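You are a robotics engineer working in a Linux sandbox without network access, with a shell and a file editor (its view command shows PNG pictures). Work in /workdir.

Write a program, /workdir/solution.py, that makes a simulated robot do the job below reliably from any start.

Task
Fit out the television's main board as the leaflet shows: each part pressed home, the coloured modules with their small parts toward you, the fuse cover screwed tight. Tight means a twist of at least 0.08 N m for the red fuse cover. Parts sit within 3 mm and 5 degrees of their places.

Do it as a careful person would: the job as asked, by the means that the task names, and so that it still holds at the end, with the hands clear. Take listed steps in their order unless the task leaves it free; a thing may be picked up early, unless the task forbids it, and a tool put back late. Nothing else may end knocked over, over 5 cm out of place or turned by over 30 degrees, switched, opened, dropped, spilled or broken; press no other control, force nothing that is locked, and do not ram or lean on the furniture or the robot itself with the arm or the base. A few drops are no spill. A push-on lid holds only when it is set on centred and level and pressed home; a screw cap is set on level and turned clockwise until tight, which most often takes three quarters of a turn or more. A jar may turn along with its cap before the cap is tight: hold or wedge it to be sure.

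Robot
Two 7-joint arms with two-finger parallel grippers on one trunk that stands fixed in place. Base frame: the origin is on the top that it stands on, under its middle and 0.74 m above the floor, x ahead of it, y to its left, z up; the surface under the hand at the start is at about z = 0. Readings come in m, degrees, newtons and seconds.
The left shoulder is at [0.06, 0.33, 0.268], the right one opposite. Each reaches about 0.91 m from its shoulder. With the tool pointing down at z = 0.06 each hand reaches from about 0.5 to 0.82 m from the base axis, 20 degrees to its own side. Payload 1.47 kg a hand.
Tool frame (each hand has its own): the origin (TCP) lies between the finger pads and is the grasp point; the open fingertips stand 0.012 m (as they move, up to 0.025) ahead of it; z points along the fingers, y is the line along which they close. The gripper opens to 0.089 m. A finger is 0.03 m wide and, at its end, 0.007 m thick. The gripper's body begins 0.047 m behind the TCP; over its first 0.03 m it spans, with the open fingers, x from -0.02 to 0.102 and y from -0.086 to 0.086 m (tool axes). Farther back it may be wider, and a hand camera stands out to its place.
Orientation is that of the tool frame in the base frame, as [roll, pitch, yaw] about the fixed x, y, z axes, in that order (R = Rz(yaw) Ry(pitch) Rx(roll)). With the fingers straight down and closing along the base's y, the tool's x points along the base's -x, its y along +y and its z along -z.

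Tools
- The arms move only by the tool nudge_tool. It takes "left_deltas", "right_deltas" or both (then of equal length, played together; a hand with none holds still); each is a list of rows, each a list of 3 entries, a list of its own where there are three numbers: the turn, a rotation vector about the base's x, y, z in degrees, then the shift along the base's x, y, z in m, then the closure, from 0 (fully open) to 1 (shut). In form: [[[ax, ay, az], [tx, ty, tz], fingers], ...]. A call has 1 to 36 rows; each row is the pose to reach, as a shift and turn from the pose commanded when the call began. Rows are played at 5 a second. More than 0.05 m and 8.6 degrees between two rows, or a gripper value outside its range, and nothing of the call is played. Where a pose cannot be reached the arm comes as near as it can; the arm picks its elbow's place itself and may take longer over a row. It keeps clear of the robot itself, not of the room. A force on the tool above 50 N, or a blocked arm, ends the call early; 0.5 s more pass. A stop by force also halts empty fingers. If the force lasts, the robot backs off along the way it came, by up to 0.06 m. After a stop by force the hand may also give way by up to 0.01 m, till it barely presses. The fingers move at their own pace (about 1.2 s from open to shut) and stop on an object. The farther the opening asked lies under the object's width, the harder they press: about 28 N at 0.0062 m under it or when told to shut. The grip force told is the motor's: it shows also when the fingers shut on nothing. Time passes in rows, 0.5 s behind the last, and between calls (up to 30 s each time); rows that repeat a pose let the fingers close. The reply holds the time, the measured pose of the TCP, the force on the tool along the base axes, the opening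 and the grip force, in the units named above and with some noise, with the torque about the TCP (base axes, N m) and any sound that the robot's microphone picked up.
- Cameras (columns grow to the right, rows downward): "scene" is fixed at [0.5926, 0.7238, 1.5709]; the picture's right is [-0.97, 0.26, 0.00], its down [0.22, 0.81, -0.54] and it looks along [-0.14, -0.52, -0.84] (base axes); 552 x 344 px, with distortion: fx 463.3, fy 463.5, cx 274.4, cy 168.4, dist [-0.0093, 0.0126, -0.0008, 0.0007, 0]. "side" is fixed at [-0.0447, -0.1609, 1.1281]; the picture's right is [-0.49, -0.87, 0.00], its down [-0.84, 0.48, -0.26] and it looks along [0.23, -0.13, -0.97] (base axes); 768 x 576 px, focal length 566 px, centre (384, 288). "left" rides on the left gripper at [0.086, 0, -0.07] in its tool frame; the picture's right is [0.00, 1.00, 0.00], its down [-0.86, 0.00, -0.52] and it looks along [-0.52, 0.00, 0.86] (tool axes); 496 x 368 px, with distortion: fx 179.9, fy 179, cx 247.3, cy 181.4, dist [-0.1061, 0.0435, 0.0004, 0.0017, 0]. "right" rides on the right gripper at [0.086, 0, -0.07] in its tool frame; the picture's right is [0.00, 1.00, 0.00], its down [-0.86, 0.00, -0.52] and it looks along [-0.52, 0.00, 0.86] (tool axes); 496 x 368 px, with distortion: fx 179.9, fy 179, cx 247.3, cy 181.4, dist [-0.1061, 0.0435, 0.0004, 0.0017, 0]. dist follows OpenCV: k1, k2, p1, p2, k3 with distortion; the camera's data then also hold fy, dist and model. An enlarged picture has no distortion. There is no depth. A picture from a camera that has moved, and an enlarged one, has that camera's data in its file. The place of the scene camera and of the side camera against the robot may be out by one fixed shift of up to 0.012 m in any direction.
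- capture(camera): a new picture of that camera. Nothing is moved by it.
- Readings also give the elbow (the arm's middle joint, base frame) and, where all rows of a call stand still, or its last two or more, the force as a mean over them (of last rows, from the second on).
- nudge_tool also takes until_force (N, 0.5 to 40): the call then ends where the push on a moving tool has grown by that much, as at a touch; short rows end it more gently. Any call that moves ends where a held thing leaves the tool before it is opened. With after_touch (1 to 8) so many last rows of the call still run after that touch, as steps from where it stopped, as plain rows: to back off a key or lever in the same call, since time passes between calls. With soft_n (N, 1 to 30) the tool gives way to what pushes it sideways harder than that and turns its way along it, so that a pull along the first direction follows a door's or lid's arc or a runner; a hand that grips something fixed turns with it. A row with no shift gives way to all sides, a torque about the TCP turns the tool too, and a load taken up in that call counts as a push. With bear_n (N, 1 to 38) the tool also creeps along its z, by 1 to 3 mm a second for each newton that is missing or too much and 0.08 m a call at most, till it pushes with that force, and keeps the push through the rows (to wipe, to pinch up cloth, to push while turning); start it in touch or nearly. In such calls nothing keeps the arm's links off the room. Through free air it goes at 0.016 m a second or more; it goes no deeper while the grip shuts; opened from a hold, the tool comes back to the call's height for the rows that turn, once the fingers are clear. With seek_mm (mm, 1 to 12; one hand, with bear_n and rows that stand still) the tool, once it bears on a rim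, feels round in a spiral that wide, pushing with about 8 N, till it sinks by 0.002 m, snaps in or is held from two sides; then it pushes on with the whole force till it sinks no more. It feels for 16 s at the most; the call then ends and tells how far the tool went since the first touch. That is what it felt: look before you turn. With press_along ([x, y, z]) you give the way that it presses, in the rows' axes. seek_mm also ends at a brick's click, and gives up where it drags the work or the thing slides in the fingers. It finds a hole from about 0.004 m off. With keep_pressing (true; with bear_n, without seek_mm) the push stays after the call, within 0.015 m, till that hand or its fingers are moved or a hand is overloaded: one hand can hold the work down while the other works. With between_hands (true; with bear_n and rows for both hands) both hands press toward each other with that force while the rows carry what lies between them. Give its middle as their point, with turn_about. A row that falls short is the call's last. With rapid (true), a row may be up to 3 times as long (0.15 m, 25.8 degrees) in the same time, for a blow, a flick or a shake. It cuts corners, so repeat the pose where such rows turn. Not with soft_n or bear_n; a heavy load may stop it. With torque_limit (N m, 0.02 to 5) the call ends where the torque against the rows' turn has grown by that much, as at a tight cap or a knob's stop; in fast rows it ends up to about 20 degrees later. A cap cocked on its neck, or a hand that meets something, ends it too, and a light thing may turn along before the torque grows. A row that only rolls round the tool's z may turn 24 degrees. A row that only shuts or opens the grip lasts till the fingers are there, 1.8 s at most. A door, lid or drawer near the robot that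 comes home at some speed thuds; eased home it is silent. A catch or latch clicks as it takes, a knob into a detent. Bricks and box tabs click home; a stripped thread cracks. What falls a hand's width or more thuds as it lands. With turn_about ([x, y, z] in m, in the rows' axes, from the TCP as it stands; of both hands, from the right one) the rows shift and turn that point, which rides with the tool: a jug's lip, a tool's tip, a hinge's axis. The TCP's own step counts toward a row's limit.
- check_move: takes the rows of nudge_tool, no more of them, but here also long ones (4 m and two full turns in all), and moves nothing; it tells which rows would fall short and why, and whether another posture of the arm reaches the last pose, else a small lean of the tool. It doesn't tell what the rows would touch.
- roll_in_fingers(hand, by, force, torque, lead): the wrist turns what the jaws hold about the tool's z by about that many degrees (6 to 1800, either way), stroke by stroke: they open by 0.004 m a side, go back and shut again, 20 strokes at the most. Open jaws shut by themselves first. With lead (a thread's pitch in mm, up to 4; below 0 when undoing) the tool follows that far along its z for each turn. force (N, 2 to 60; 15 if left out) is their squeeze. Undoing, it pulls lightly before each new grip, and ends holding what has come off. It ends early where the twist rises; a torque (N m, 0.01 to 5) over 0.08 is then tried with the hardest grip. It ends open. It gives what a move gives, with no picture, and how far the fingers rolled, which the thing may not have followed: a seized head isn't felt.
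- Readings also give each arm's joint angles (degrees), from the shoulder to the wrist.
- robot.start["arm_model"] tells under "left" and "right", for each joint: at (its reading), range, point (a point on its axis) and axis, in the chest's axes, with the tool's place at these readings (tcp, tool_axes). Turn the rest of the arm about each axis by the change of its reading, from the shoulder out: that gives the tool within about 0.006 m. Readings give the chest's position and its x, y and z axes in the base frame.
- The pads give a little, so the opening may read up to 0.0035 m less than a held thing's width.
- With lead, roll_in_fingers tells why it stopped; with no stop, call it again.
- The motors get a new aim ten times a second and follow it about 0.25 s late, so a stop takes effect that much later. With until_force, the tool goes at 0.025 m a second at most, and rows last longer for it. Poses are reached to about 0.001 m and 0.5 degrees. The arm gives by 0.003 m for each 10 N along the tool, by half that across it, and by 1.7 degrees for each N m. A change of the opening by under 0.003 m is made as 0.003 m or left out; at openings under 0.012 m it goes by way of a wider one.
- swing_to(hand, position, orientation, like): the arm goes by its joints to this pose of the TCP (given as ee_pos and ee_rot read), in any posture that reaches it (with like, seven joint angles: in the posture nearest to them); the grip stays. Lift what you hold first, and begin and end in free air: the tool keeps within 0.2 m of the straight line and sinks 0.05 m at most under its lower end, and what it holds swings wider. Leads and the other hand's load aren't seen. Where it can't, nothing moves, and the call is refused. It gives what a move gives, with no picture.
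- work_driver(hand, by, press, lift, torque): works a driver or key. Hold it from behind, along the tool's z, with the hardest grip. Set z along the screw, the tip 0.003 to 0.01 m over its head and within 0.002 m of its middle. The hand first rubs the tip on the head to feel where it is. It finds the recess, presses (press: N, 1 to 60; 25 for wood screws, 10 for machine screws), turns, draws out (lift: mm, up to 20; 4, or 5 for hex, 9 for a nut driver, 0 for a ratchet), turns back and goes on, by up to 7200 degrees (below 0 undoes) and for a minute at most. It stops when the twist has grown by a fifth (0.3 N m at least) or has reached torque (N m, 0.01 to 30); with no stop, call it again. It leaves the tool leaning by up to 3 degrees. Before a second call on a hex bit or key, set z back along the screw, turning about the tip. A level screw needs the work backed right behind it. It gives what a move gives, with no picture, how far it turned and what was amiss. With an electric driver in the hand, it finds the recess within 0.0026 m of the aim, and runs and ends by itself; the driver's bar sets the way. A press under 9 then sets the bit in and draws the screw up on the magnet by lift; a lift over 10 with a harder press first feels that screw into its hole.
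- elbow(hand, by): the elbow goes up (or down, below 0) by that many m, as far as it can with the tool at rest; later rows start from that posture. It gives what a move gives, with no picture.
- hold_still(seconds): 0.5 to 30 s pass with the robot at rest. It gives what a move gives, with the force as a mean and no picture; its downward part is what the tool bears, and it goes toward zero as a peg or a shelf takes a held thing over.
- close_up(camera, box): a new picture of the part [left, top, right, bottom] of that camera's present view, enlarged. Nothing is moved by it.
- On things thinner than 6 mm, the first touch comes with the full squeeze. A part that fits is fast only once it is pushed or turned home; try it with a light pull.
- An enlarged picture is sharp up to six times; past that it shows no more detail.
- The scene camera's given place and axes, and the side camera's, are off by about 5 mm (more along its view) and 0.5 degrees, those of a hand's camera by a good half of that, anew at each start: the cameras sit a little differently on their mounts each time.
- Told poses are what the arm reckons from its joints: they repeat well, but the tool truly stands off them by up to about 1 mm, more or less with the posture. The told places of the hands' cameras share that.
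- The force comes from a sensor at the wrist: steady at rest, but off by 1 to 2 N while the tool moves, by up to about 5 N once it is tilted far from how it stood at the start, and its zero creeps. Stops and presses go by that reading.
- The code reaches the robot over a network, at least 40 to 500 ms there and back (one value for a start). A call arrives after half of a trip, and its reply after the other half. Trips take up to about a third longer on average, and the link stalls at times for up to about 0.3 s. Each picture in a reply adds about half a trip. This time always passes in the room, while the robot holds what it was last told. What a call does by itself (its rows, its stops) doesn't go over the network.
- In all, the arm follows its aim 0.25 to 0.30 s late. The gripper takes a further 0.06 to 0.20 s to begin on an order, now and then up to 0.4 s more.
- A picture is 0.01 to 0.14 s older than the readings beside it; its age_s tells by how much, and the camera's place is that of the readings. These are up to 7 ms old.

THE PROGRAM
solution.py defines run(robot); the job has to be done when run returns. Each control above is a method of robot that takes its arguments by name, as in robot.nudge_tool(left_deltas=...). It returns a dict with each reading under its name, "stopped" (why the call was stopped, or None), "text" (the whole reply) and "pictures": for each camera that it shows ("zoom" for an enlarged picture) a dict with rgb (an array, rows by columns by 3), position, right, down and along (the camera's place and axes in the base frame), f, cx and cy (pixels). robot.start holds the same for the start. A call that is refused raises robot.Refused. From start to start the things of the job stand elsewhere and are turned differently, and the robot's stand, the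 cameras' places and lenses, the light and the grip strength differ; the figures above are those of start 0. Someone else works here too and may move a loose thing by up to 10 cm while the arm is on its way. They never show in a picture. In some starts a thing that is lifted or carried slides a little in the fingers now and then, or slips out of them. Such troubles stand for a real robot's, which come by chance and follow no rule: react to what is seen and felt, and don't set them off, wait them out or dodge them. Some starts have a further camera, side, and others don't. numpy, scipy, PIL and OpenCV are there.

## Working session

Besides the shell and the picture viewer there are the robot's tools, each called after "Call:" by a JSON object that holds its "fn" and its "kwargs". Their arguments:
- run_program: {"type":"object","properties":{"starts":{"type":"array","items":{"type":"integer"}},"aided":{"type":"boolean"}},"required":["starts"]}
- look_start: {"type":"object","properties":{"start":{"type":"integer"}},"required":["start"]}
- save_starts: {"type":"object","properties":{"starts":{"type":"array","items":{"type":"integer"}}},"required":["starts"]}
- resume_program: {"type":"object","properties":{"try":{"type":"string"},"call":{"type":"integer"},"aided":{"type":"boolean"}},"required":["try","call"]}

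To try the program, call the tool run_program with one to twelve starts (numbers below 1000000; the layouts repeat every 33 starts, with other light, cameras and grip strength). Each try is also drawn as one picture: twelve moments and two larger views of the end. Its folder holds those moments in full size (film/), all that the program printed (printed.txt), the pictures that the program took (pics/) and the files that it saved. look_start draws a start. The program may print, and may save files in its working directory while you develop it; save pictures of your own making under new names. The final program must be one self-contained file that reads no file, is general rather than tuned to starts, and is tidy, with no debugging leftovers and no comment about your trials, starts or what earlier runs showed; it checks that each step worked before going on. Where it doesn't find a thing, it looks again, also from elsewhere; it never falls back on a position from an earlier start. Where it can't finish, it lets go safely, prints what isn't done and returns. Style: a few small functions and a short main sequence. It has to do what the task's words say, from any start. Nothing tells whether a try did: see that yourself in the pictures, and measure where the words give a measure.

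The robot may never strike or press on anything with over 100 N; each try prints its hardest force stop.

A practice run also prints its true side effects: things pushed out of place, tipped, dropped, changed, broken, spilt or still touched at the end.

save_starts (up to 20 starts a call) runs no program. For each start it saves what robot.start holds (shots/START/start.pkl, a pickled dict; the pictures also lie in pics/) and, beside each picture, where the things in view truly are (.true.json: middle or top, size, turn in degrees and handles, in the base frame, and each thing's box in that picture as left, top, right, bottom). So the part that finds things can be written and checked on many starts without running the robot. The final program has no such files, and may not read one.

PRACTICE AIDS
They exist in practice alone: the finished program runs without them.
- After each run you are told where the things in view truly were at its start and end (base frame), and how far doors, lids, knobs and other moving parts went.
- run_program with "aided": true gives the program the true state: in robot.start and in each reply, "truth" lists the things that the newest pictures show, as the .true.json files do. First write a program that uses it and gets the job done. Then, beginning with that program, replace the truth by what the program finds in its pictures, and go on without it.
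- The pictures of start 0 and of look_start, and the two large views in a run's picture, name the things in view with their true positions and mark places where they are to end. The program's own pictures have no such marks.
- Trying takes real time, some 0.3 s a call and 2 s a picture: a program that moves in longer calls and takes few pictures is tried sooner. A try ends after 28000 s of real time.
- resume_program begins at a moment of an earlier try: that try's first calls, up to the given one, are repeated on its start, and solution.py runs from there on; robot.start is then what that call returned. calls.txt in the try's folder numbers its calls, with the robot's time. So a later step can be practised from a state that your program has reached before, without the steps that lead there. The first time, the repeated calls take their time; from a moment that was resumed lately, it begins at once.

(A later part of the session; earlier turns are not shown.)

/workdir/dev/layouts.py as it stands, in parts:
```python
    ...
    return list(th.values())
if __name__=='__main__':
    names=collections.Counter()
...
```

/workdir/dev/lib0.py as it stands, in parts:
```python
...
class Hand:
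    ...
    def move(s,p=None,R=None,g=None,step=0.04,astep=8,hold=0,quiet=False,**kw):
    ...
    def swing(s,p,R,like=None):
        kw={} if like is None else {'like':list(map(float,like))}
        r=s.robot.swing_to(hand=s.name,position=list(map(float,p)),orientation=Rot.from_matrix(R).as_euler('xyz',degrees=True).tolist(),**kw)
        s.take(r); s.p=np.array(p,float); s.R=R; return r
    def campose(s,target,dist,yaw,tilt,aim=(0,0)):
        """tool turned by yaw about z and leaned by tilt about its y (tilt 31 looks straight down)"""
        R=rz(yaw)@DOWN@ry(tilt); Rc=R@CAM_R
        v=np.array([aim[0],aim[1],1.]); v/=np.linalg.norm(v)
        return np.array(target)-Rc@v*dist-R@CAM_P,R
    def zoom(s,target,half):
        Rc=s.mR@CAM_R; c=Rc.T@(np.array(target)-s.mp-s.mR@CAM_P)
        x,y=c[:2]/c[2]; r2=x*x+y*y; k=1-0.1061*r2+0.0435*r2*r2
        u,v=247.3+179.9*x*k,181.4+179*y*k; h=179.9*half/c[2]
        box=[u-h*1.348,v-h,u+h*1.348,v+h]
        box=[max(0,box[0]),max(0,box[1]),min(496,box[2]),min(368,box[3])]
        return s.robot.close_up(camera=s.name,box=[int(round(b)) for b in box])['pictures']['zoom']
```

Call:
{"fn": "run_program", "kwargs": {"starts": [0]}}

```text
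start 0: the program ran to its end; ended at 7 s after 16 calls; force stops 0; side effects: none; picture: runs/005_start0/film.png
truly, at the start (base frame, m): long fuse middle [0.237, -0.675, 0.022], turned -90.0 degrees; copper shield can middle [0.037, -0.096, 0.027], turned 6.0 degrees; copper shield can middle [0.466, -0.112, 0.027], turned -21.0 degrees; red plug-in module middle [0.297, -0.008, 0.032], turned -90.0 degrees; yellow plug-in module middle [0.237, 0.078, 0.032], turned -90.0 degrees; blue plug-in module middle [0.357, 0.078, 0.032], turned -90.0 degrees; green plug-in module middle [0.357, -0.008, 0.032], turned -90.0 degrees; white plug-in module middle [0.297, 0.078, 0.032], turned -90.0 degrees; tuner module middle [0.44, 0.119, 0.009], turned 94.0 degrees; orange relay middle [0.094, -0.433, 0.009], turned 73.0 degrees; orange relay middle [0.556, -0.543, 0.009], turned 178.0 degrees; flyback transformer middle [0.528, -0.655, 0.016], turned -70.0 degrees; power transformer middle [0.116, -0.67, 0.018], turned -19.0 degrees; smoothing capacitor middle [0.325, -0.511, 0.012], turned -81.0 degrees; smoothing capacitor middle [0.464, -0.471, 0.012], turned 134.0 degrees; heat sink middle [0.456, -0.244, 0.009], turned 50.0 degrees
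truly, at the end (base frame, m): long fuse middle [0.237, -0.675, 0.022], turned -90.0 degrees; copper shield can middle [0.037, -0.096, 0.027], turned 6.0 degrees; copper shield can middle [0.466, -0.112, 0.027], turned -21.0 degrees; red plug-in module middle [0.297, -0.008, 0.032], turned -90.0 degrees; yellow plug-in module middle [0.237, 0.078, 0.032], turned -90.0 degrees; blue plug-in module middle [0.357, 0.078, 0.032], turned -90.0 degrees; green plug-in module middle [0.357, -0.008, 0.032], turned -90.0 degrees; white plug-in module middle [0.297, 0.078, 0.032], turned -90.0 degrees; tuner module middle [0.44, 0.119, 0.009], turned 94.0 degrees; orange relay middle [0.094, -0.433, 0.009], turned 73.0 degrees; orange relay middle [0.556, -0.543, 0.009], turned 178.0 degrees; flyback transformer middle [0.528, -0.655, 0.016], turned -70.0 degrees; power transformer middle [0.116, -0.67, 0.018], turned -19.0 degrees; smoothing capacitor middle [0.325, -0.511, 0.012], turned -81.0 degrees; smoothing capacitor middle [0.464, -0.471, 0.012], turned 134.0 degrees; heat sink middle [0.456, -0.244, 0.009], turned 50.0 degrees
t: 2.8
left_ee_pos: [0.2993, 0.3, 0.2995]
left_ee_rot: [180.0, 0.0, 180.0]
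left_contact_force: [0.0, -0.2, 0.1]
left_torque: [0.03, 0.0, 0.0]
left_opening: 0.0889
left_gripper_force: 0.0
left_joint angles: [30.7, -50.5, -15.4, 143.4, -11.8, 86.2, -158.4]
left_elbow: [-0.1001, 0.4409, 0.4932]
right_ee_pos: [0.3354, -0.4828, 0.2849]
right_ee_rot: [179.9, 0.1, 180.0]
right_contact_force: [0.1, -0.1, 0.0]
right_torque: [0.01, 0.01, 0.0]
right_opening: 0.0889
right_gripper_force: 0.0
right_joint angles: [-57.8, -35.4, 22.3, 136.6, 13.2, 77.1, 137.8]
right_elbow: [0.0081, -0.2089, 0.535]
left joints allow a turn about the tool's z of: [100.0, -360.0]
chest position: [0.0001, -0.0, 0.268]
chest axes: [[1.0, 0.0001, 0.0], [-0.0001, 1.0, 0.0], [0.0, 0.0, 1.0]]
dict_keys(['stopped', 'text', 't', 'left_ee_pos', 'left_ee_rot', 'left_contact_force', 'left_torque', 'left_opening', 'left_gripper_force', 'left_joint angles', 'left_elbow', 'right_ee_pos', 'right_ee_rot', 'right_contact_force', 'right_torque', 'right_opening', 'right_gripper_force', 'right_joint angles', 'right_elbow', "left joints allow a turn about the tool's z of", 'chest position', 'chest axes', 'pictures']) dict_keys([])
[-50.2 -33.1  44.8 129.5  27.7  62.4 162.2]
[-56.  -18.9  54.9 127.3  12.   95.3 170.8]
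right hand would fall short: row 1 (row 1: joint 7 at its end (1 is at the shoulder); short by 0.625 m and 0.0 degrees; no clear posture reaches the last pose from here)
{'stopped': None, 'text': 'every row is in reach', 'every row is in reach': '', 'pictures': {}}
```

```bash
cd /workdir; cat > dev/mont.py <<'EOF'
import sys,cv2,numpy as np,glob
def mont(files,cols,out='/workdir/dev/m.png',rot=False,scale=1):
    T=[]
    for f in files:
        im=cv2.imread(f) if isinstance(f,str) else f
        if rot: im=cv2.rotate(im,cv2.ROTATE_180)
        if scale!=1: im=cv2.resize(im,None,fx=scale,fy=scale,interpolation=cv2.INTER_AREA if scale<1 else cv2.INTER_CUBIC)
        im=im.copy()
        if isinstance(f,str): cv2.putText(im,f.split('/')[-1][:3],(3,15),0,.5,(0,255,255),1)
        T.append(im)
    h=max(t.shape[0] for t in T); w=max(t.shape[1] for t in T)
    T=[cv2.copyMakeBorder(t,0,h-t.shape[0],0,w-t.shape[1],cv2.BORDER_CONSTANT) for t in T]
    while len(T)%cols: T.append(np.zeros_like(T[0]))
    cv2.imwrite(out,np.vstack([np.hstack(T[i:i+cols]) for i in range(0,len(T),cols)]))
if __name__=='__main__':
    run,cols=sys.argv[1],int(sys.argv[2]); rot='r' in sys.argv[4:]; sc=[float(a[1:]) for a in sys.argv[4:] if a.startswith('s')]
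    ids=[]
    for a in sys.argv[3].split(','):
        ids+=list(range(int(a.split('-')[0]),int(a.split('-')[-1])+1))
    d=glob.glob(f'/workdir/runs/{run}*')[0]
    mont([f for i in ids for f in sorted(glob.glob(f'{d}/pics/{i:03d}_*.png'))],cols,rot=rot,scale=sc[0] if sc else 1)
EOF
ls runs/005_start0/pics | grep png | tr '\n' ' '; python3 dev/mont.py 005 3 1-11 r
```

```text
000_left.png 000_right.png 000_scene.png 000_side.png 003_right.png 004_zoom.png 005_zoom.png 006_zoom.png 009_right.png 010_zoom.png 011_zoom.png 012_zoom.png 013_zoom.png 014_zoom.png 015_zoom.png 
```

View /workdir/dev/m.png

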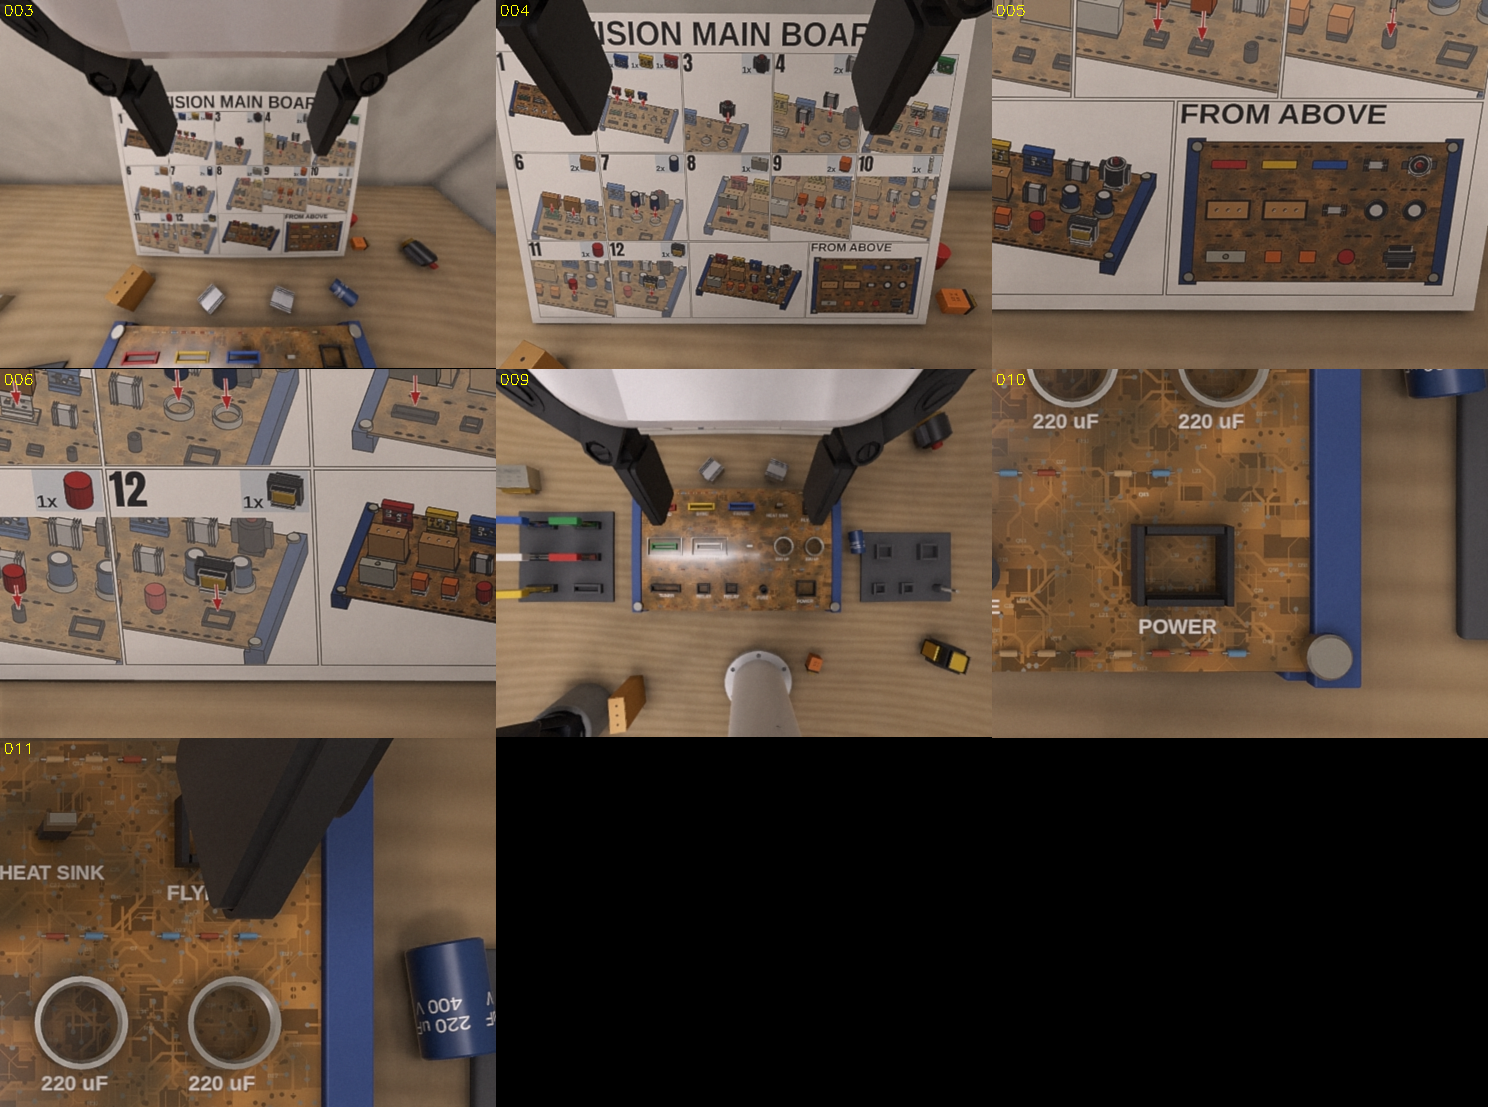

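```bash
cd /workdir; cat > dev/s2.py <<'EOF'
def run(robot):
    R=Hand(robot,'right'); L=Hand(robot,'left')
    L.move([0.3,0.3,0.3])
    p,Q=R.campose([0.62,-0.30,0.12],0.30,0,-20,aim=(0,-0.35)); R.move(p,Q); print(R.q,p)
    robot.capture(camera='right')
    for j in range(3):
        for i in range(4):
            robot.close_up(camera='right',box=[115+66*i,20+j*55,115+66*i+83,20+j*55+62])
    for name,t in (('fly',[0.528,-0.655,0.016]),('cap',[0.464,-0.471,0.012]),('hs',[0.456,-0.244,0.009]),('hs2',[0.45,-0.355,0.009]),('relay',[0.556,-0.543,0.009]),('pow',[0.116,-0.67,0.018]),('cover',[0.62,-0.54,0.01]),('fuse',[0.237,-0.675,0.02])):
        views=[(0,31),(0,-15),(70,0),(-70,0)] if name not in('pow','fuse') else [(-90,31),(-90,-15),(-20,-10),(-160,-10)]
        for yaw,tilt in views:
            p,Q=R.campose(t,0.27,yaw,tilt,aim=(0,-0.25))
            rows=R.rows(p,Q,0,step=1,astep=500)
            c=robot.check_move(right_deltas=rows)['text']
            if 'every' not in c or p[0]>0.5 and p[1]>-0.52: print(name,yaw,tilt,p,c); continue
            R.move(p,Q); R.zoom(t,0.036)
EOF
cat dev/lib0.py dev/s2.py > solution.py
```

```text
(no output)
```

Call:
{"fn": "run_program", "kwargs": {"starts": [0]}}

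```text
start 0: the program ran to its end; ended at 67 s after 87 calls; force stops 0; side effects: none; picture: runs/006_start0/film.png
truly, at the start (base frame, m): long fuse middle [0.237, -0.675, 0.022], turned -90.0 degrees; copper shield can middle [0.037, -0.096, 0.027], turned 6.0 degrees; copper shield can middle [0.466, -0.112, 0.027], turned -21.0 degrees; red plug-in module middle [0.297, -0.008, 0.032], turned -90.0 degrees; yellow plug-in module middle [0.237, 0.078, 0.032], turned -90.0 degrees; blue plug-in module middle [0.357, 0.078, 0.032], turned -90.0 degrees; green plug-in module middle [0.357, -0.008, 0.032], turned -90.0 degrees; white plug-in module middle [0.297, 0.078, 0.032], turned -90.0 degrees; tuner module middle [0.44, 0.119, 0.009], turned 94.0 degrees; orange relay middle [0.094, -0.433, 0.009], turned 73.0 degrees; orange relay middle [0.556, -0.543, 0.009], turned 178.0 degrees; flyback transformer middle [0.528, -0.655, 0.016], turned -70.0 degrees; power transformer middle [0.116, -0.67, 0.018], turned -19.0 degrees; smoothing capacitor middle [0.325, -0.511, 0.012], turned -81.0 degrees; smoothing capacitor middle [0.464, -0.471, 0.012], turned 134.0 degrees; heat sink middle [0.456, -0.244, 0.009], turned 50.0 degrees
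truly, at the end (base frame, m): long fuse middle [0.237, -0.675, 0.022], turned -90.0 degrees; copper shield can middle [0.037, -0.096, 0.027], turned 6.0 degrees; copper shield can middle [0.466, -0.112, 0.027], turned -21.0 degrees; red plug-in module middle [0.297, -0.008, 0.032], turned -90.0 degrees; yellow plug-in module middle [0.237, 0.078, 0.032], turned -90.0 degrees; blue plug-in module middle [0.357, 0.078, 0.032], turned -90.0 degrees; green plug-in module middle [0.357, -0.008, 0.032], turned -90.0 degrees; white plug-in module middle [0.297, 0.078, 0.032], turned -90.0 degrees; tuner module middle [0.44, 0.119, 0.009], turned 94.0 degrees; orange relay middle [0.556, -0.543, 0.009], turned 178.0 degrees; flyback transformer middle [0.528, -0.655, 0.016], turned -70.0 degrees; power transformer middle [0.116, -0.67, 0.018], turned -19.0 degrees; smoothing capacitor middle [0.325, -0.511, 0.012], turned -81.0 degrees; smoothing capacitor middle [0.464, -0.471, 0.012], turned 134.0 degrees; heat sink middle [0.456, -0.244, 0.009], turned 50.0 degrees; heat sink middle [0.455, -0.362, 0.009], turned 158.0 degrees
] every row is in reach
hs2 -70 0 [ 0.4522 -0.361   0.197 ] right hand would fall short: row 1 (row 1: joint 2, 7 at its end (1 is at the shoulder); short by 0.001 m and 9.0 degrees; another posture of the arm reaches the last pose)
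relay 0 31 [ 0.6583 -0.543   0.1669] right hand would fall short: row 1 (row 1: the arm is stretched; short by 0.046 m and 12.0 degrees; no clear posture reaches the last pose from here; it does with the tool turned by [0.0, -30.0, 0.0] degrees about the base axes)
relay -70 0 [ 0.5582 -0.549   0.197 ] right hand would fall short: row 1 (row 1: joint 7 at its end (1 is at the shoulder); short by 0.001 m and 8.0 degrees; another posture of the arm reaches the last pose)
MOVE right stopped stopped in row 18 (right hand): the arm was blocked (hand on something outside); the commanded pose is now the measured one err [0.1023 0.0556 0.0061] ["right joints allow a turn about the tool's z of: [70.0, -330.0]", 'the right wrist leant on something, up to 40 N', 'hardest press of base, trunk or arm so far: 39 N', 'stops so far: 1', 'stopped in row 18 (right hand): the arm was blocked (hand on something outside); the commanded pose is now the measured one']
pow -160 -10 [ 0.1408 -0.661   0.2042] right hand would fall short: row 1 (row 1: joint 2, 7 at its end (1 is at the shoulder); short by 0.01 m and 25.0 degrees; another posture of the arm reaches the last pose)
cover 0 31 [ 0.7223 -0.54    0.1679] right hand would fall short: row 1 (row 1: the arm is stretched; short by 0.108 m and 8.0 degrees; no clear posture reaches the last pose from here)
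cover -70 0 [ 0.6222 -0.546   0.198 ] right hand would fall short: row 1 (row 1: joint 7 at its end (1 is at the shoulder); short by 0.002 m and 17.0 degrees; another posture of the arm reaches the last pose)
MOVE right stopped stopped in row 18 (right hand): the arm was blocked (hand on something outside); the commanded pose is now the measured one err [0.0908 0.0579 0.0051] ["right joints allow a turn about the tool's z of: [50.0, -330.0]", 'the right wrist leant on something, up to 35 N', 'hardest press of base, trunk or arm so far: 39 N', 'stops so far: 2', 'stopped in row 18 (right hand): the arm was blocked (hand on something outside); the commanded pose is now the measured one']
fuse -160 -10 [ 0.2618 -0.666   0.2062] right hand would fall short: row 1 (row 1: joint 2, 7 at its end (1 is at the shoulder); short by 0.017 m and 45.0 degrees; another posture of the arm reaches the last pose)
```

```bash
cd /workdir; ls runs/006_start0/pics | grep png | tr '\n' ' '; python3 dev/mont.py 006 4 4-15 r
```

```text
000_left.png 000_right.png 000_scene.png 000_side.png 004_right.png 005_zoom.png 006_zoom.png 007_zoom.png 008_zoom.png 009_zoom.png 010_zoom.png 011_zoom.png 012_zoom.png 013_zoom.png 014_zoom.png 015_zoom.png 016_zoom.png 020_zoom.png 024_zoom.png 028_zoom.png 032_zoom.png 036_zoom.png 039_zoom.png 044_zoom.png 047_zoom.png 053_zoom.png 056_zoom.png 062_zoom.png 065_zoom.png 070_zoom.png 073_zoom.png 076_zoom.png 082_zoom.png 086_zoom.png 090_zoom.png 094_zoom.png 097_zoom.png 
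```

View /workdir/dev/m.png

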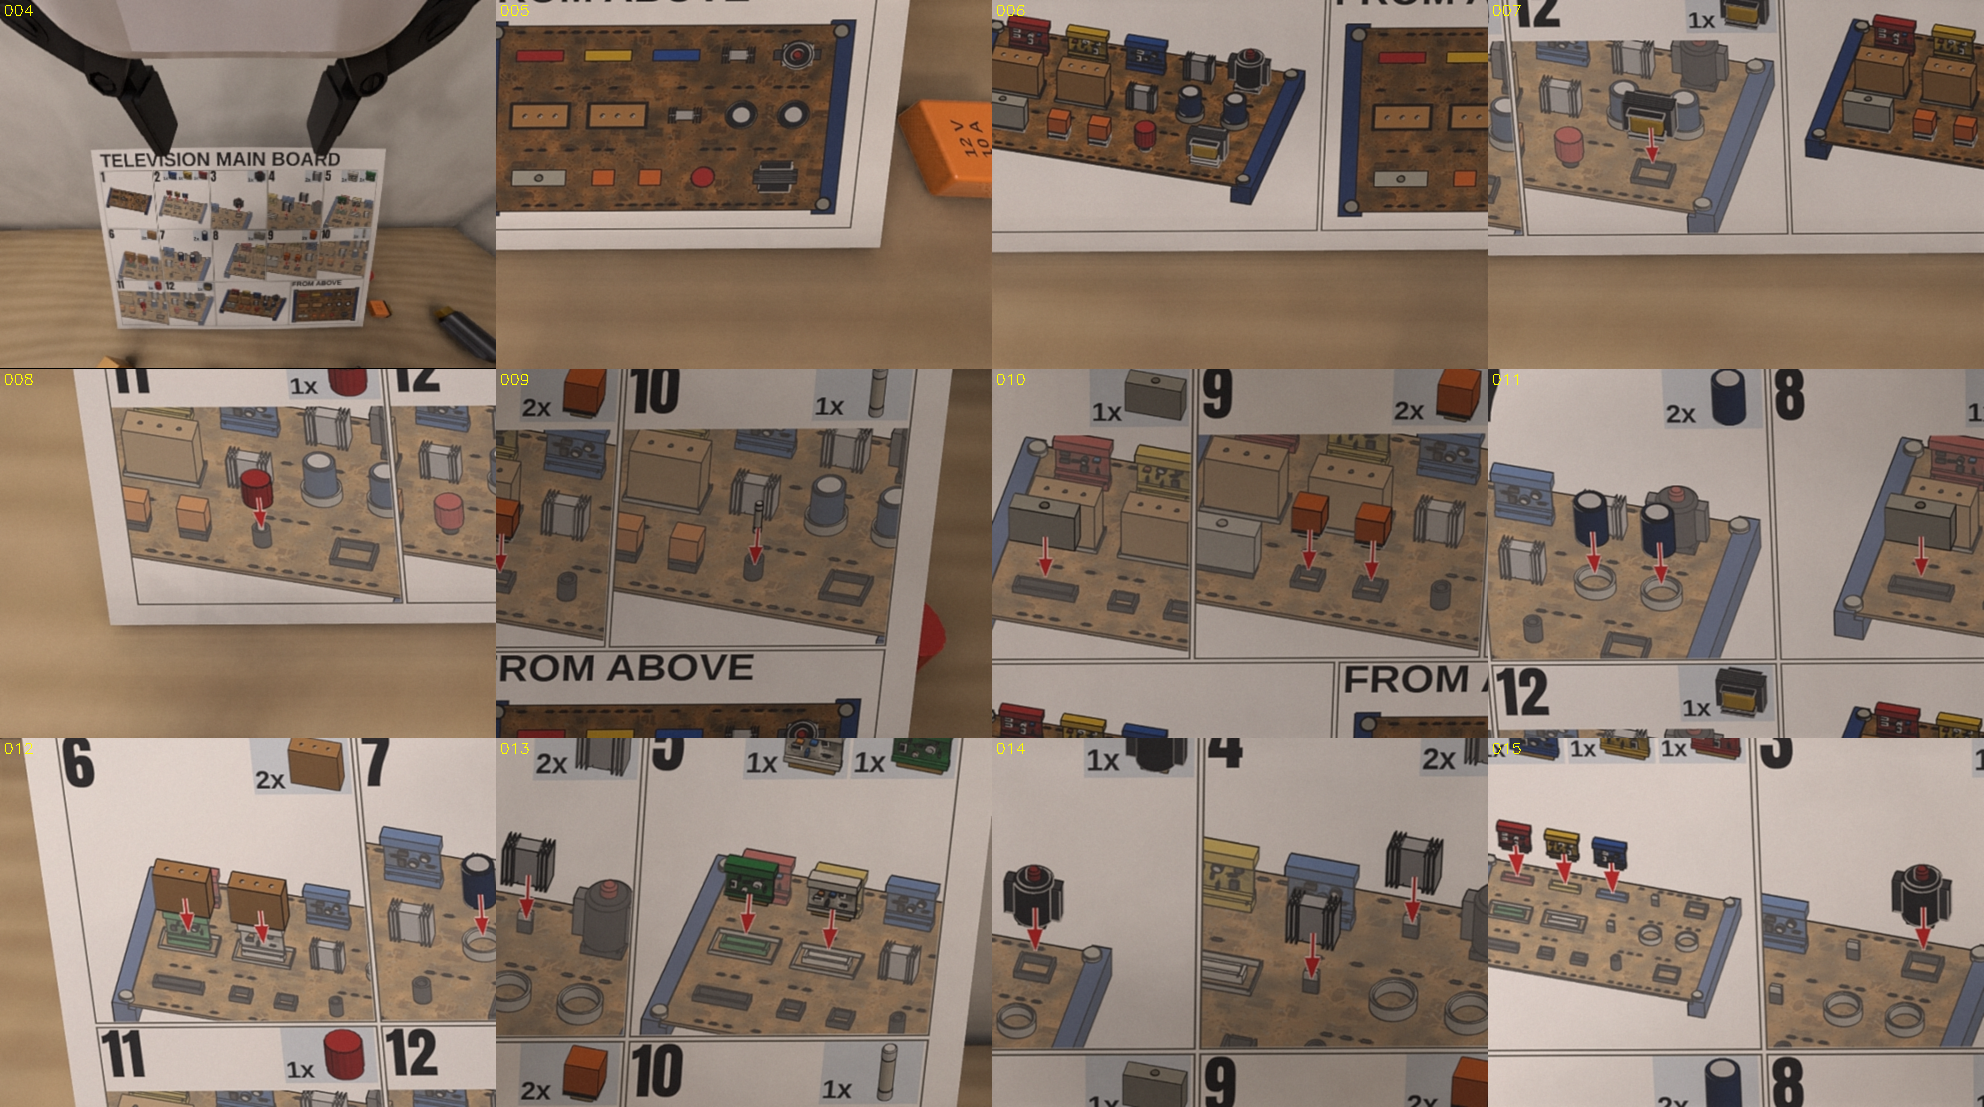

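```bash
cd /workdir; python3 dev/mont.py 006 5 20-97 r s0.8
```

```text
(no output)
```

View /workdir/dev/m.png

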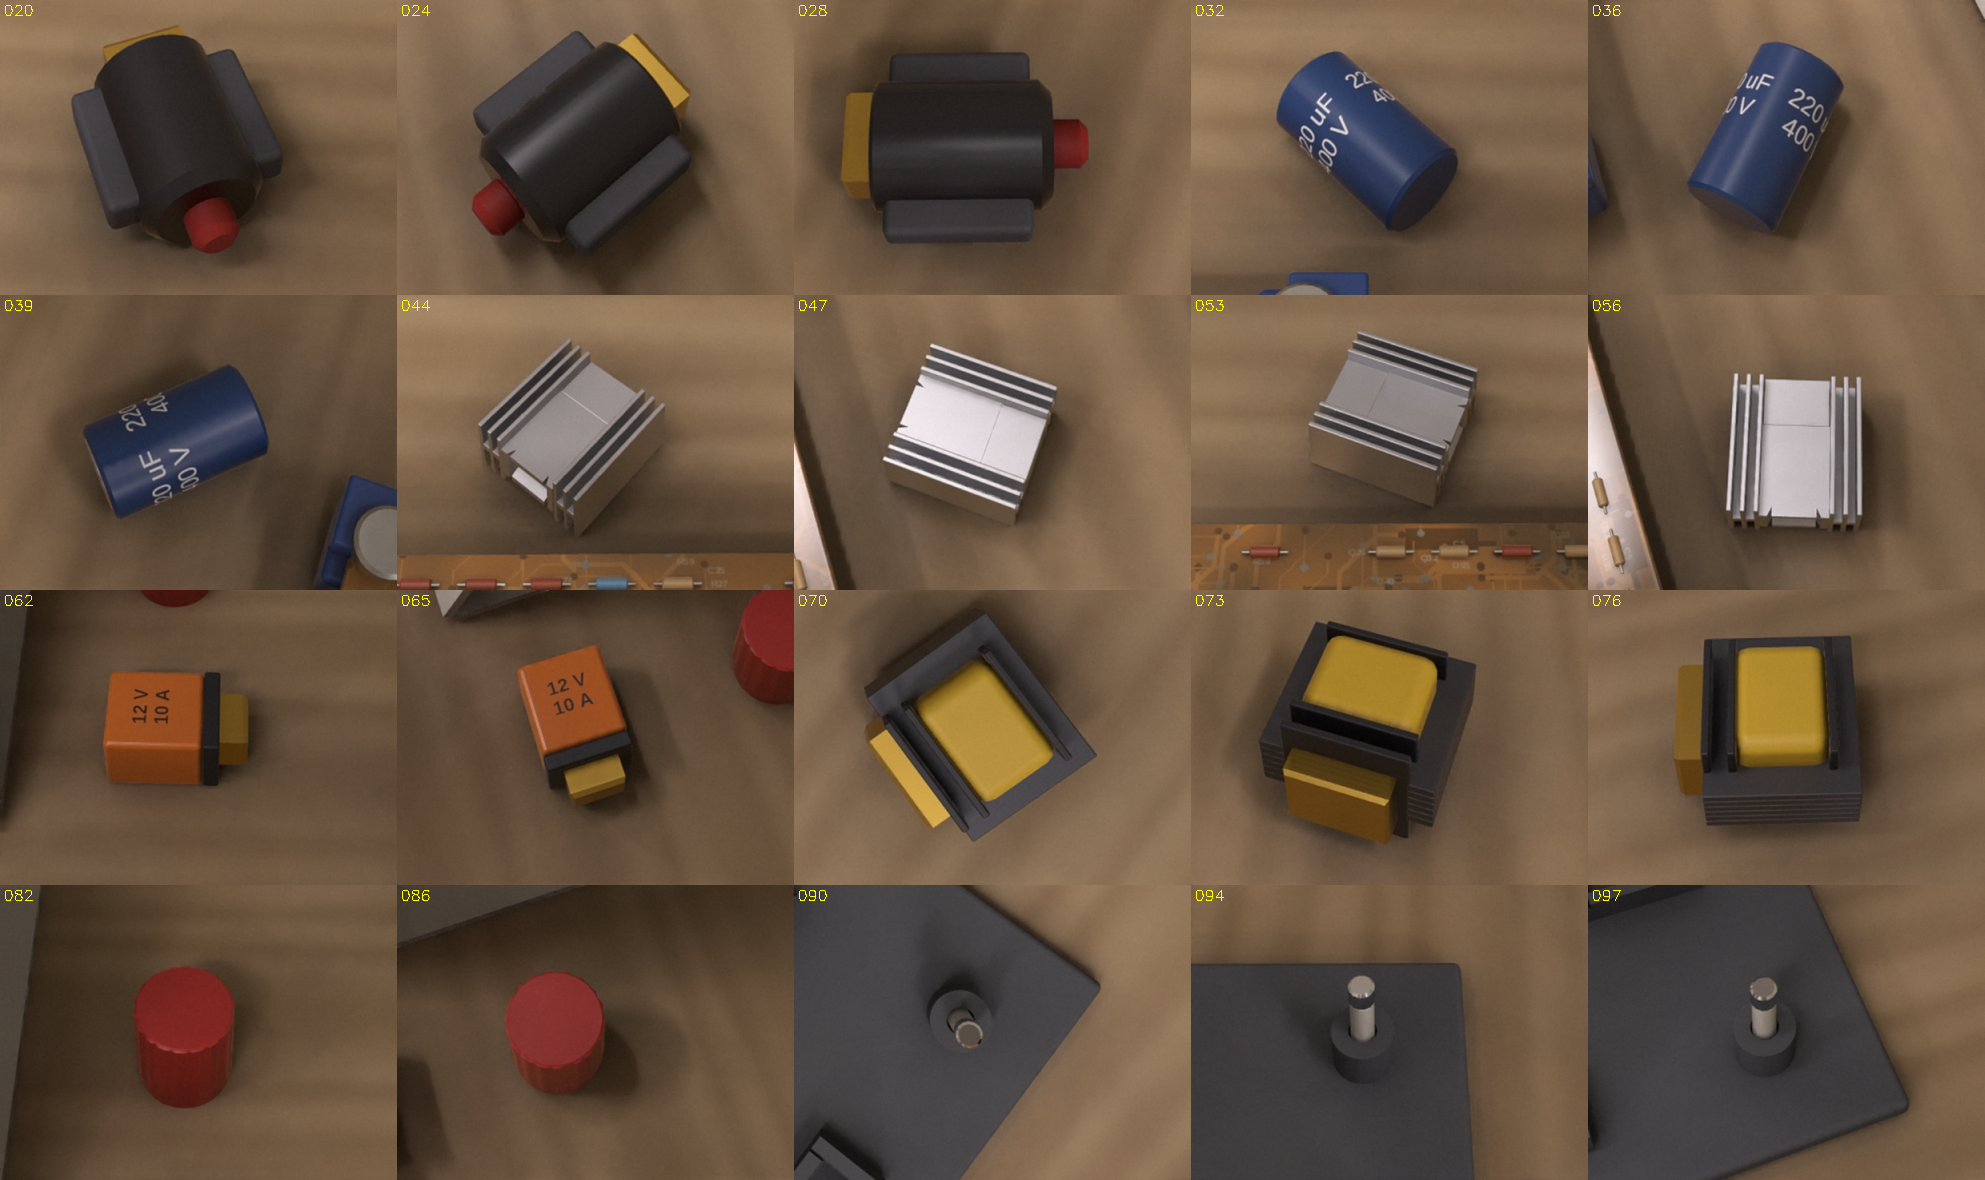

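```bash
cd /workdir; python3 - <<'EOF'
import pickle,numpy as np
from scipy.spatial.transform import Rotation as Rot
np.set_printoptions(precision=4,suppress=True,linewidth=200)
for s in range(6):
    d=pickle.load(open(f'shots/{s}/start.pkl','rb'))
    for h in ('left','right'):
        m=d['arm_model'][h]; R=np.array(m['tool_axes']).T; p=np.array(d[h+'_ee_pos']); c=d['pictures'][h]
        print(s,h,R.T@(c['position']-p),R.T@c['right'],R.T@c['along'],c['cx'],c['cy'],c['fy'],c['dist'][:2])
# zero-pose screw axes
for s in range(3):
    d=pickle.load(open(f'shots/{s}/start.pkl','rb'))
    for h in ('left','right'):
        m=d['arm_model'][h]; P=np.array(m['point']);A=np.array(m['axis']);tcp=np.array(m['tcp']);T=np.array(m['tool_axes'])
        for j in range(6,-1,-1):
            Rj=Rot.from_rotvec(-A[j]/np.linalg.norm(A[j])*np.radians(m['at'][j])).as_matrix()
            P[j+1:]=(P[j+1:]-P[j])@Rj.T+P[j];A[j+1:]=A[j+1:]@Rj.T;tcp=Rj@(tcp-P[j])+P[j];T=T@Rj.T
        print(s,h,P.round(4).tolist(),A.round(2).tolist(),tcp,T.round(3).tolist())
EOF
cat > dev/s3.py <<'EOF'
def run(robot):
    R=Hand(robot,'right'); L=Hand(robot,'left')
    L.move([0.3,0.3,0.3])
    B=np.array([0.30,-0.30,0.03])
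    for yaw,tilt,off in ((0,31,0),(0,0,0),(45,10,0),(90,10,0),(135,10,0),(180,25,0),(90,45,0)):
        p,Q=R.campose(B,0.27,yaw,tilt,aim=(0,-0.3))
        try: R.move(R.p*[1,1,0]+[0,0,0.27]); R.swing(p,Q)
        except robot.Refused as e: print(yaw,tilt,e); continue
        R.move(hold=1); print(yaw,tilt,R.q,R.mp); robot.capture(camera='right')
        for y in (-0.125,0,0.125):
            for x in (-0.045,0.045):
                try: R.zoom(B+[x,y,0],0.06)
                except robot.Refused as e: print(e)
    R.move([0.3,-0.45,0.3]); 
    B=np.array([0.297,0.035,0.03])
    for yaw,tilt in ((0,31),(0,-20),(-60,-10),(-120,-10),(-180,-5)):
        p,Q=L.campose(B,0.26,yaw,tilt,aim=(0,-0.3))
        try: L.move(L.p*[1,1,0]+[0,0,0.27]); L.swing(p,Q)
        except robot.Refused as e: print(yaw,tilt,e); continue
        L.move(hold=1); print(yaw,tilt,L.q,L.mp); robot.capture(camera='left')
        for t in ([0.297,-0.008,0.032],[0.237,0.078,0.032],[0.44,0.119,0.009],[0.466,-0.112,0.027]):
            try: L.zoom(t,0.04)
            except robot.Refused as e: print(e)
EOF
cat dev/lib0.py dev/s3.py > solution.py
```

```text
0 left [ 0.0854 -0.     -0.0691] [-0.0008  1.     -0.0012] [-0.5176  0.0006  0.8556] 247.3 181.4 179.0 [-0.1061  0.0435]
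0 right [ 0.0859  0.0001 -0.0706] [-0.0008  1.     -0.0012] [-0.5176  0.0006  0.8556] 247.3 181.4 179.0 [-0.1061  0.0435]
1 left [ 0.0856 -0.     -0.0689] [ 0.001   1.     -0.0004] [-0.5165  0.0009  0.8563] 247.3 181.4 179.0 [-0.1061  0.0435]
1 right [ 0.0861 -0.0004 -0.0706] [ 0.0013  1.     -0.0004] [-0.5165  0.001   0.8563] 247.3 181.4 179.0 [-0.1061  0.0435]
2 left [ 0.086   0.0008 -0.0689] [-0.001   1.     -0.0006] [-0.5176 -0.      0.8556] 247.3 181.4 179.0 [-0.1061  0.0435]
2 right [ 0.086   0.0007 -0.0704] [-0.0009  1.     -0.0003] [-0.5179 -0.0002  0.8554] 247.3 181.4 179.0 [-0.1061  0.0435]
3 left [ 0.0869  0.0004 -0.0693] [-0.0014  1.      0.0001] [-0.516  -0.0009  0.8566] 247.3 181.4 179.0 [-0.1061  0.0435]
3 right [ 0.0864  0.0003 -0.0703] [-0.0009  1.     -0.    ] [-0.516  -0.0005  0.8566] 247.3 181.4 179.0 [-0.1061  0.0435]
4 left [ 0.087  -0.0002 -0.0693] [-0.0008  1.     -0.0001] [-0.5171 -0.0003  0.8559] 247.3 181.4 179.0 [-0.1061  0.0435]
4 right [ 0.0864  0.0001 -0.0708] [-0.0007  1.      0.0002] [-0.5169 -0.0006  0.856 ] 247.3 181.4 179.0 [-0.1061  0.0435]
5 left [ 0.087  -0.0001 -0.0692] [ 0.0016  1.     -0.0005] [-0.5178  0.0013  0.8555] 247.3 181.4 179.0 [-0.1061  0.0435]
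5 right [ 0.0865  0.0001 -0.0704] [ 0.0012  1.     -0.0002] [-0.5175  0.0008  0.8558] 247.3 181.4 179.0 [-0.1061  0.0435]
0 left [[0.06, 0.33, 0.0], [0.06, 0.33, 0.0], [0.06, 0.33, 0.293], [0.1126, 0.33, 0.293], [0.035, 0.33, 0.6354], [0.035, 0.33, 0.6354], [-0.0409, 0.33, 0.7325]] [[0.0, 0.0, -1.0], [0.0, 1.0, 0.0], [-0.0, 0.0, -1.0], [0.0, 1.0, 0.0], [-0.0, 0.0, -1.0], [0.0, 1.0, 0.0], [-0.0, 0.0, -1.0]] [-0.0409  0.33    0.8823] [[-1.0, 0.0, 0.0], [-0.0, -1.0, -0.0], [0.0, -0.0, 1.0]]
0 right [[0.06, -0.33, 0.0], [0.06, -0.33, 0.0], [0.06, -0.33, 0.293], [0.1125, -0.33, 0.2931], [0.0351, -0.33, 0.6357], [0.0351, -0.33, 0.6357], [-0.0409, -0.3299, 0.7326]] [[0.0, 0.0, 1.0], [0.0, 1.0, 0.0], [-0.0, 0.0, 1.0], [0.0, 1.0, -0.0], [-0.0, 0.0, 1.0], [-0.0, 1.0, -0.0], [-0.0, 0.0, 1.0]] [-0.041  -0.3298  0.8824] [[-1.0, -0.0, -0.0], [0.0, -1.0, 0.0], [-0.0, 0.0, 1.0]]
1 left [[0.06, 0.33, 0.0], [0.06, 0.33, 0.0], [0.06, 0.33, 0.293], [0.1125, 0.33, 0.2931], [0.035, 0.3299, 0.6355], [0.035, 0.3299, 0.6355], [-0.041, 0.3299, 0.7325]] [[0.0, 0.0, -1.0], [-0.0, 1.0, 0.0], [0.0, -0.0, -1.0], [0.0, 1.0, -0.0], [0.0, -0.0, -1.0], [-0.0, 1.0, 0.0], [0.0, 0.0, -1.0]] [-0.041   0.3299  0.8823] [[-1.0, 0.0, -0.0], [-0.0, -1.0, -0.0], [-0.0, -0.0, 1.0]]
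1 right [[0.06, -0.33, 0.0], [0.06, -0.33, 0.0], [0.06, -0.33, 0.293], [0.1125, -0.33, 0.2931], [0.035, -0.33, 0.6356], [0.035, -0.33, 0.6356], [-0.0411, -0.33, 0.7326]] [[0.0, 0.0, 1.0], [-0.0, 1.0, 0.0], [-0.0, -0.0, 1.0], [-0.0, 1.0, -0.0], [-0.0, 0.0, 1.0], [-0.0, 1.0, 0.0], [-0.0, -0.0, 1.0]] [-0.0411 -0.33    0.8824] [[-1.0, -0.0, -0.0], [0.0, -1.0, -0.0], [-0.0, -0.0, 1.0]]
2 left [[0.06, 0.33, 0.0], [0.06, 0.33, 0.0], [0.06, 0.33, 0.293], [0.1126, 0.33, 0.293], [0.0351, 0.33, 0.6354], [0.0351, 0.33, 0.6354], [-0.0409, 0.33, 0.7325]] [[0.0, 0.0, -1.0], [-0.0, 1.0, 0.0], [-0.0, -0.0, -1.0], [-0.0, 1.0, -0.0], [-0.0, 0.0, -1.0], [-0.0, 1.0, -0.0], [0.0, -0.0, -1.0]] [-0.0409  0.3299  0.8823] [[-1.0, -0.0, -0.0], [0.0, -1.0, 0.0], [-0.0, 0.0, 1.0]]
2 right [[0.06, -0.33, 0.0], [0.06, -0.33, 0.0], [0.06, -0.33, 0.293], [0.1125, -0.33, 0.2931], [0.035, -0.33, 0.6356], [0.035, -0.33, 0.6356], [-0.041, -0.33, 0.7325]] [[0.0, 0.0, 1.0], [0.0, 1.0, 0.0], [-0.0, -0.0, 1.0], [0.0, 1.0, 0.0], [-0.0, -0.0, 1.0], [0.0, 1.0, 0.0], [-0.0, -0.0, 1.0]] [-0.041  -0.33    0.8823] [[-1.0, 0.0, -0.0], [-0.0, -1.0, -0.0], [-0.0, -0.0, 1.0]]
```

Call:
{"fn": "run_program", "kwargs": {"starts": [0]}}

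```text
start 0: the program ran to its end; ended at 58 s after 104 calls; force stops 0; side effects: none; picture: runs/007_start0/film.png
truly, at the start (base frame, m): long fuse middle [0.237, -0.675, 0.022], turned -90.0 degrees; copper shield can middle [0.037, -0.096, 0.027], turned 6.0 degrees; copper shield can middle [0.466, -0.112, 0.027], turned -21.0 degrees; red plug-in module middle [0.297, -0.008, 0.032], turned -90.0 degrees; yellow plug-in module middle [0.237, 0.078, 0.032], turned -90.0 degrees; blue plug-in module middle [0.357, 0.078, 0.032], turned -90.0 degrees; green plug-in module middle [0.357, -0.008, 0.032], turned -90.0 degrees; white plug-in module middle [0.297, 0.078, 0.032], turned -90.0 degrees; tuner module middle [0.44, 0.119, 0.009], turned 94.0 degrees; orange relay middle [0.094, -0.433, 0.009], turned 73.0 degrees; orange relay middle [0.556, -0.543, 0.009], turned 178.0 degrees; flyback transformer middle [0.528, -0.655, 0.016], turned -70.0 degrees; power transformer middle [0.116, -0.67, 0.018], turned -19.0 degrees; smoothing capacitor middle [0.325, -0.511, 0.012], turned -81.0 degrees; smoothing capacitor middle [0.464, -0.471, 0.012], turned 134.0 degrees; heat sink middle [0.456, -0.244, 0.009], turned 50.0 degrees
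truly, at the end (base frame, m): copper shield can middle [0.037, -0.096, 0.027], turned 6.0 degrees; copper shield can middle [0.466, -0.112, 0.027], turned -21.0 degrees; red plug-in module middle [0.297, -0.008, 0.032], turned -90.0 degrees; yellow plug-in module middle [0.237, 0.078, 0.032], turned -90.0 degrees; blue plug-in module middle [0.357, 0.078, 0.032], turned -90.0 degrees; green plug-in module middle [0.357, -0.008, 0.032], turned -90.0 degrees; white plug-in module middle [0.297, 0.078, 0.032], turned -90.0 degrees; tuner module middle [0.44, 0.119, 0.009], turned 94.0 degrees; orange relay middle [0.094, -0.433, 0.009], turned 73.0 degrees; orange relay middle [0.556, -0.543, 0.009], turned 178.0 degrees; flyback transformer middle [0.528, -0.655, 0.016], turned -70.0 degrees; power transformer middle [0.116, -0.67, 0.018], turned -19.0 degrees; smoothing capacitor middle [0.325, -0.511, 0.012], turned -81.0 degrees; smoothing capacitor middle [0.464, -0.471, 0.012], turned 134.0 degrees; heat sink middle [0.456, -0.244, 0.009], turned 50.0 degrees; heat sink middle [0.455, -0.362, 0.009], turned 158.0 degrees
0 31 [-109.6  -80.8   73.7  109.1   51.2  123.8  128.5] [ 0.4147 -0.3001  0.1842]
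0 0 [-76.3 -87.7  48.8 147.6  52.3 108.6 128.8] [ 0.3184 -0.2999  0.2213]
45 10 [-44.9 -49.   50.4 143.1  28.1  81.4 120.3] [ 0.3368 -0.2638  0.2151]
90 10 [-16.3 -51.1  35.6 152.7  17.8  74.7  92.6] [ 0.2999 -0.2481  0.2157]
135 10 [  6.1 -63.3  17.8 163.7   7.5  73.5  58.4] [ 0.2638 -0.2633  0.2155]
180 25 it found no way there; nothing moved
90 45 [-41.6 -38.8  90.9 132.3   5.   79.6 125.6] [ 0.3004 -0.1519  0.1519]
0 31 [  -0.3   26.1   38.7   98.4    2.7   85.7 -141.8] [0.4085 0.0347 0.1747]
0 -20 [  54.8  -28.5   10.6  150.3  -17.    50.2 -105.4] [0.2548 0.0351 0.2081]
-60 -10 [ 101.2  -38.6  -46.2  145.9  -32.7   56.2 -163.5] [0.2916 0.0442 0.2126]
-120 -10 [-17.7 -34.7  54.  137.4  40.2  70.2  74.6] [0.3023 0.0445 0.2124]
-180 -5 [ 17.3 -16.9  30.1 133.8  13.3  65.1  40. ] [0.2918 0.0352 0.2126]
-39 is not a number from 0 to 368
```

```bash
cd /workdir; ls runs/007_start0/pics | grep png | sed 's/.png//' | tr '\n' ' '; python3 - <<'EOF'
import sys; sys.path.insert(0,'dev')
from mont import *
F=sorted(glob.glob('runs/007_start0/pics/*zoom.png'))
mont(F[6:12]+F[18:24],4,rot=True)
mont(F[36:],5,rot=True,out='dev/m2.png',scale=0.8)
EOF
```

```text
000_left 000_right 000_scene 000_side 006_right 007_zoom 008_zoom 009_zoom 010_zoom 011_zoom 012_zoom 017_right 018_zoom 019_zoom 020_zoom 021_zoom 022_zoom 023_zoom 027_right 028_zoom 029_zoom 030_zoom 031_zoom 032_zoom 033_zoom 038_right 039_zoom 040_zoom 041_zoom 042_zoom 043_zoom 044_zoom 049_right 050_zoom 051_zoom 052_zoom 053_zoom 054_zoom 055_zoom 062_right 063_zoom 064_zoom 065_zoom 066_zoom 067_zoom 068_zoom 074_left 075_zoom 076_zoom 077_zoom 078_zoom 083_left 084_zoom 085_zoom 086_zoom 087_zoom 092_left 093_zoom 094_zoom 095_zoom 096_zoom 101_left 102_zoom 103_zoom 104_zoom 105_zoom 109_left 110_zoom 112_zoom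 113_zoom 
```

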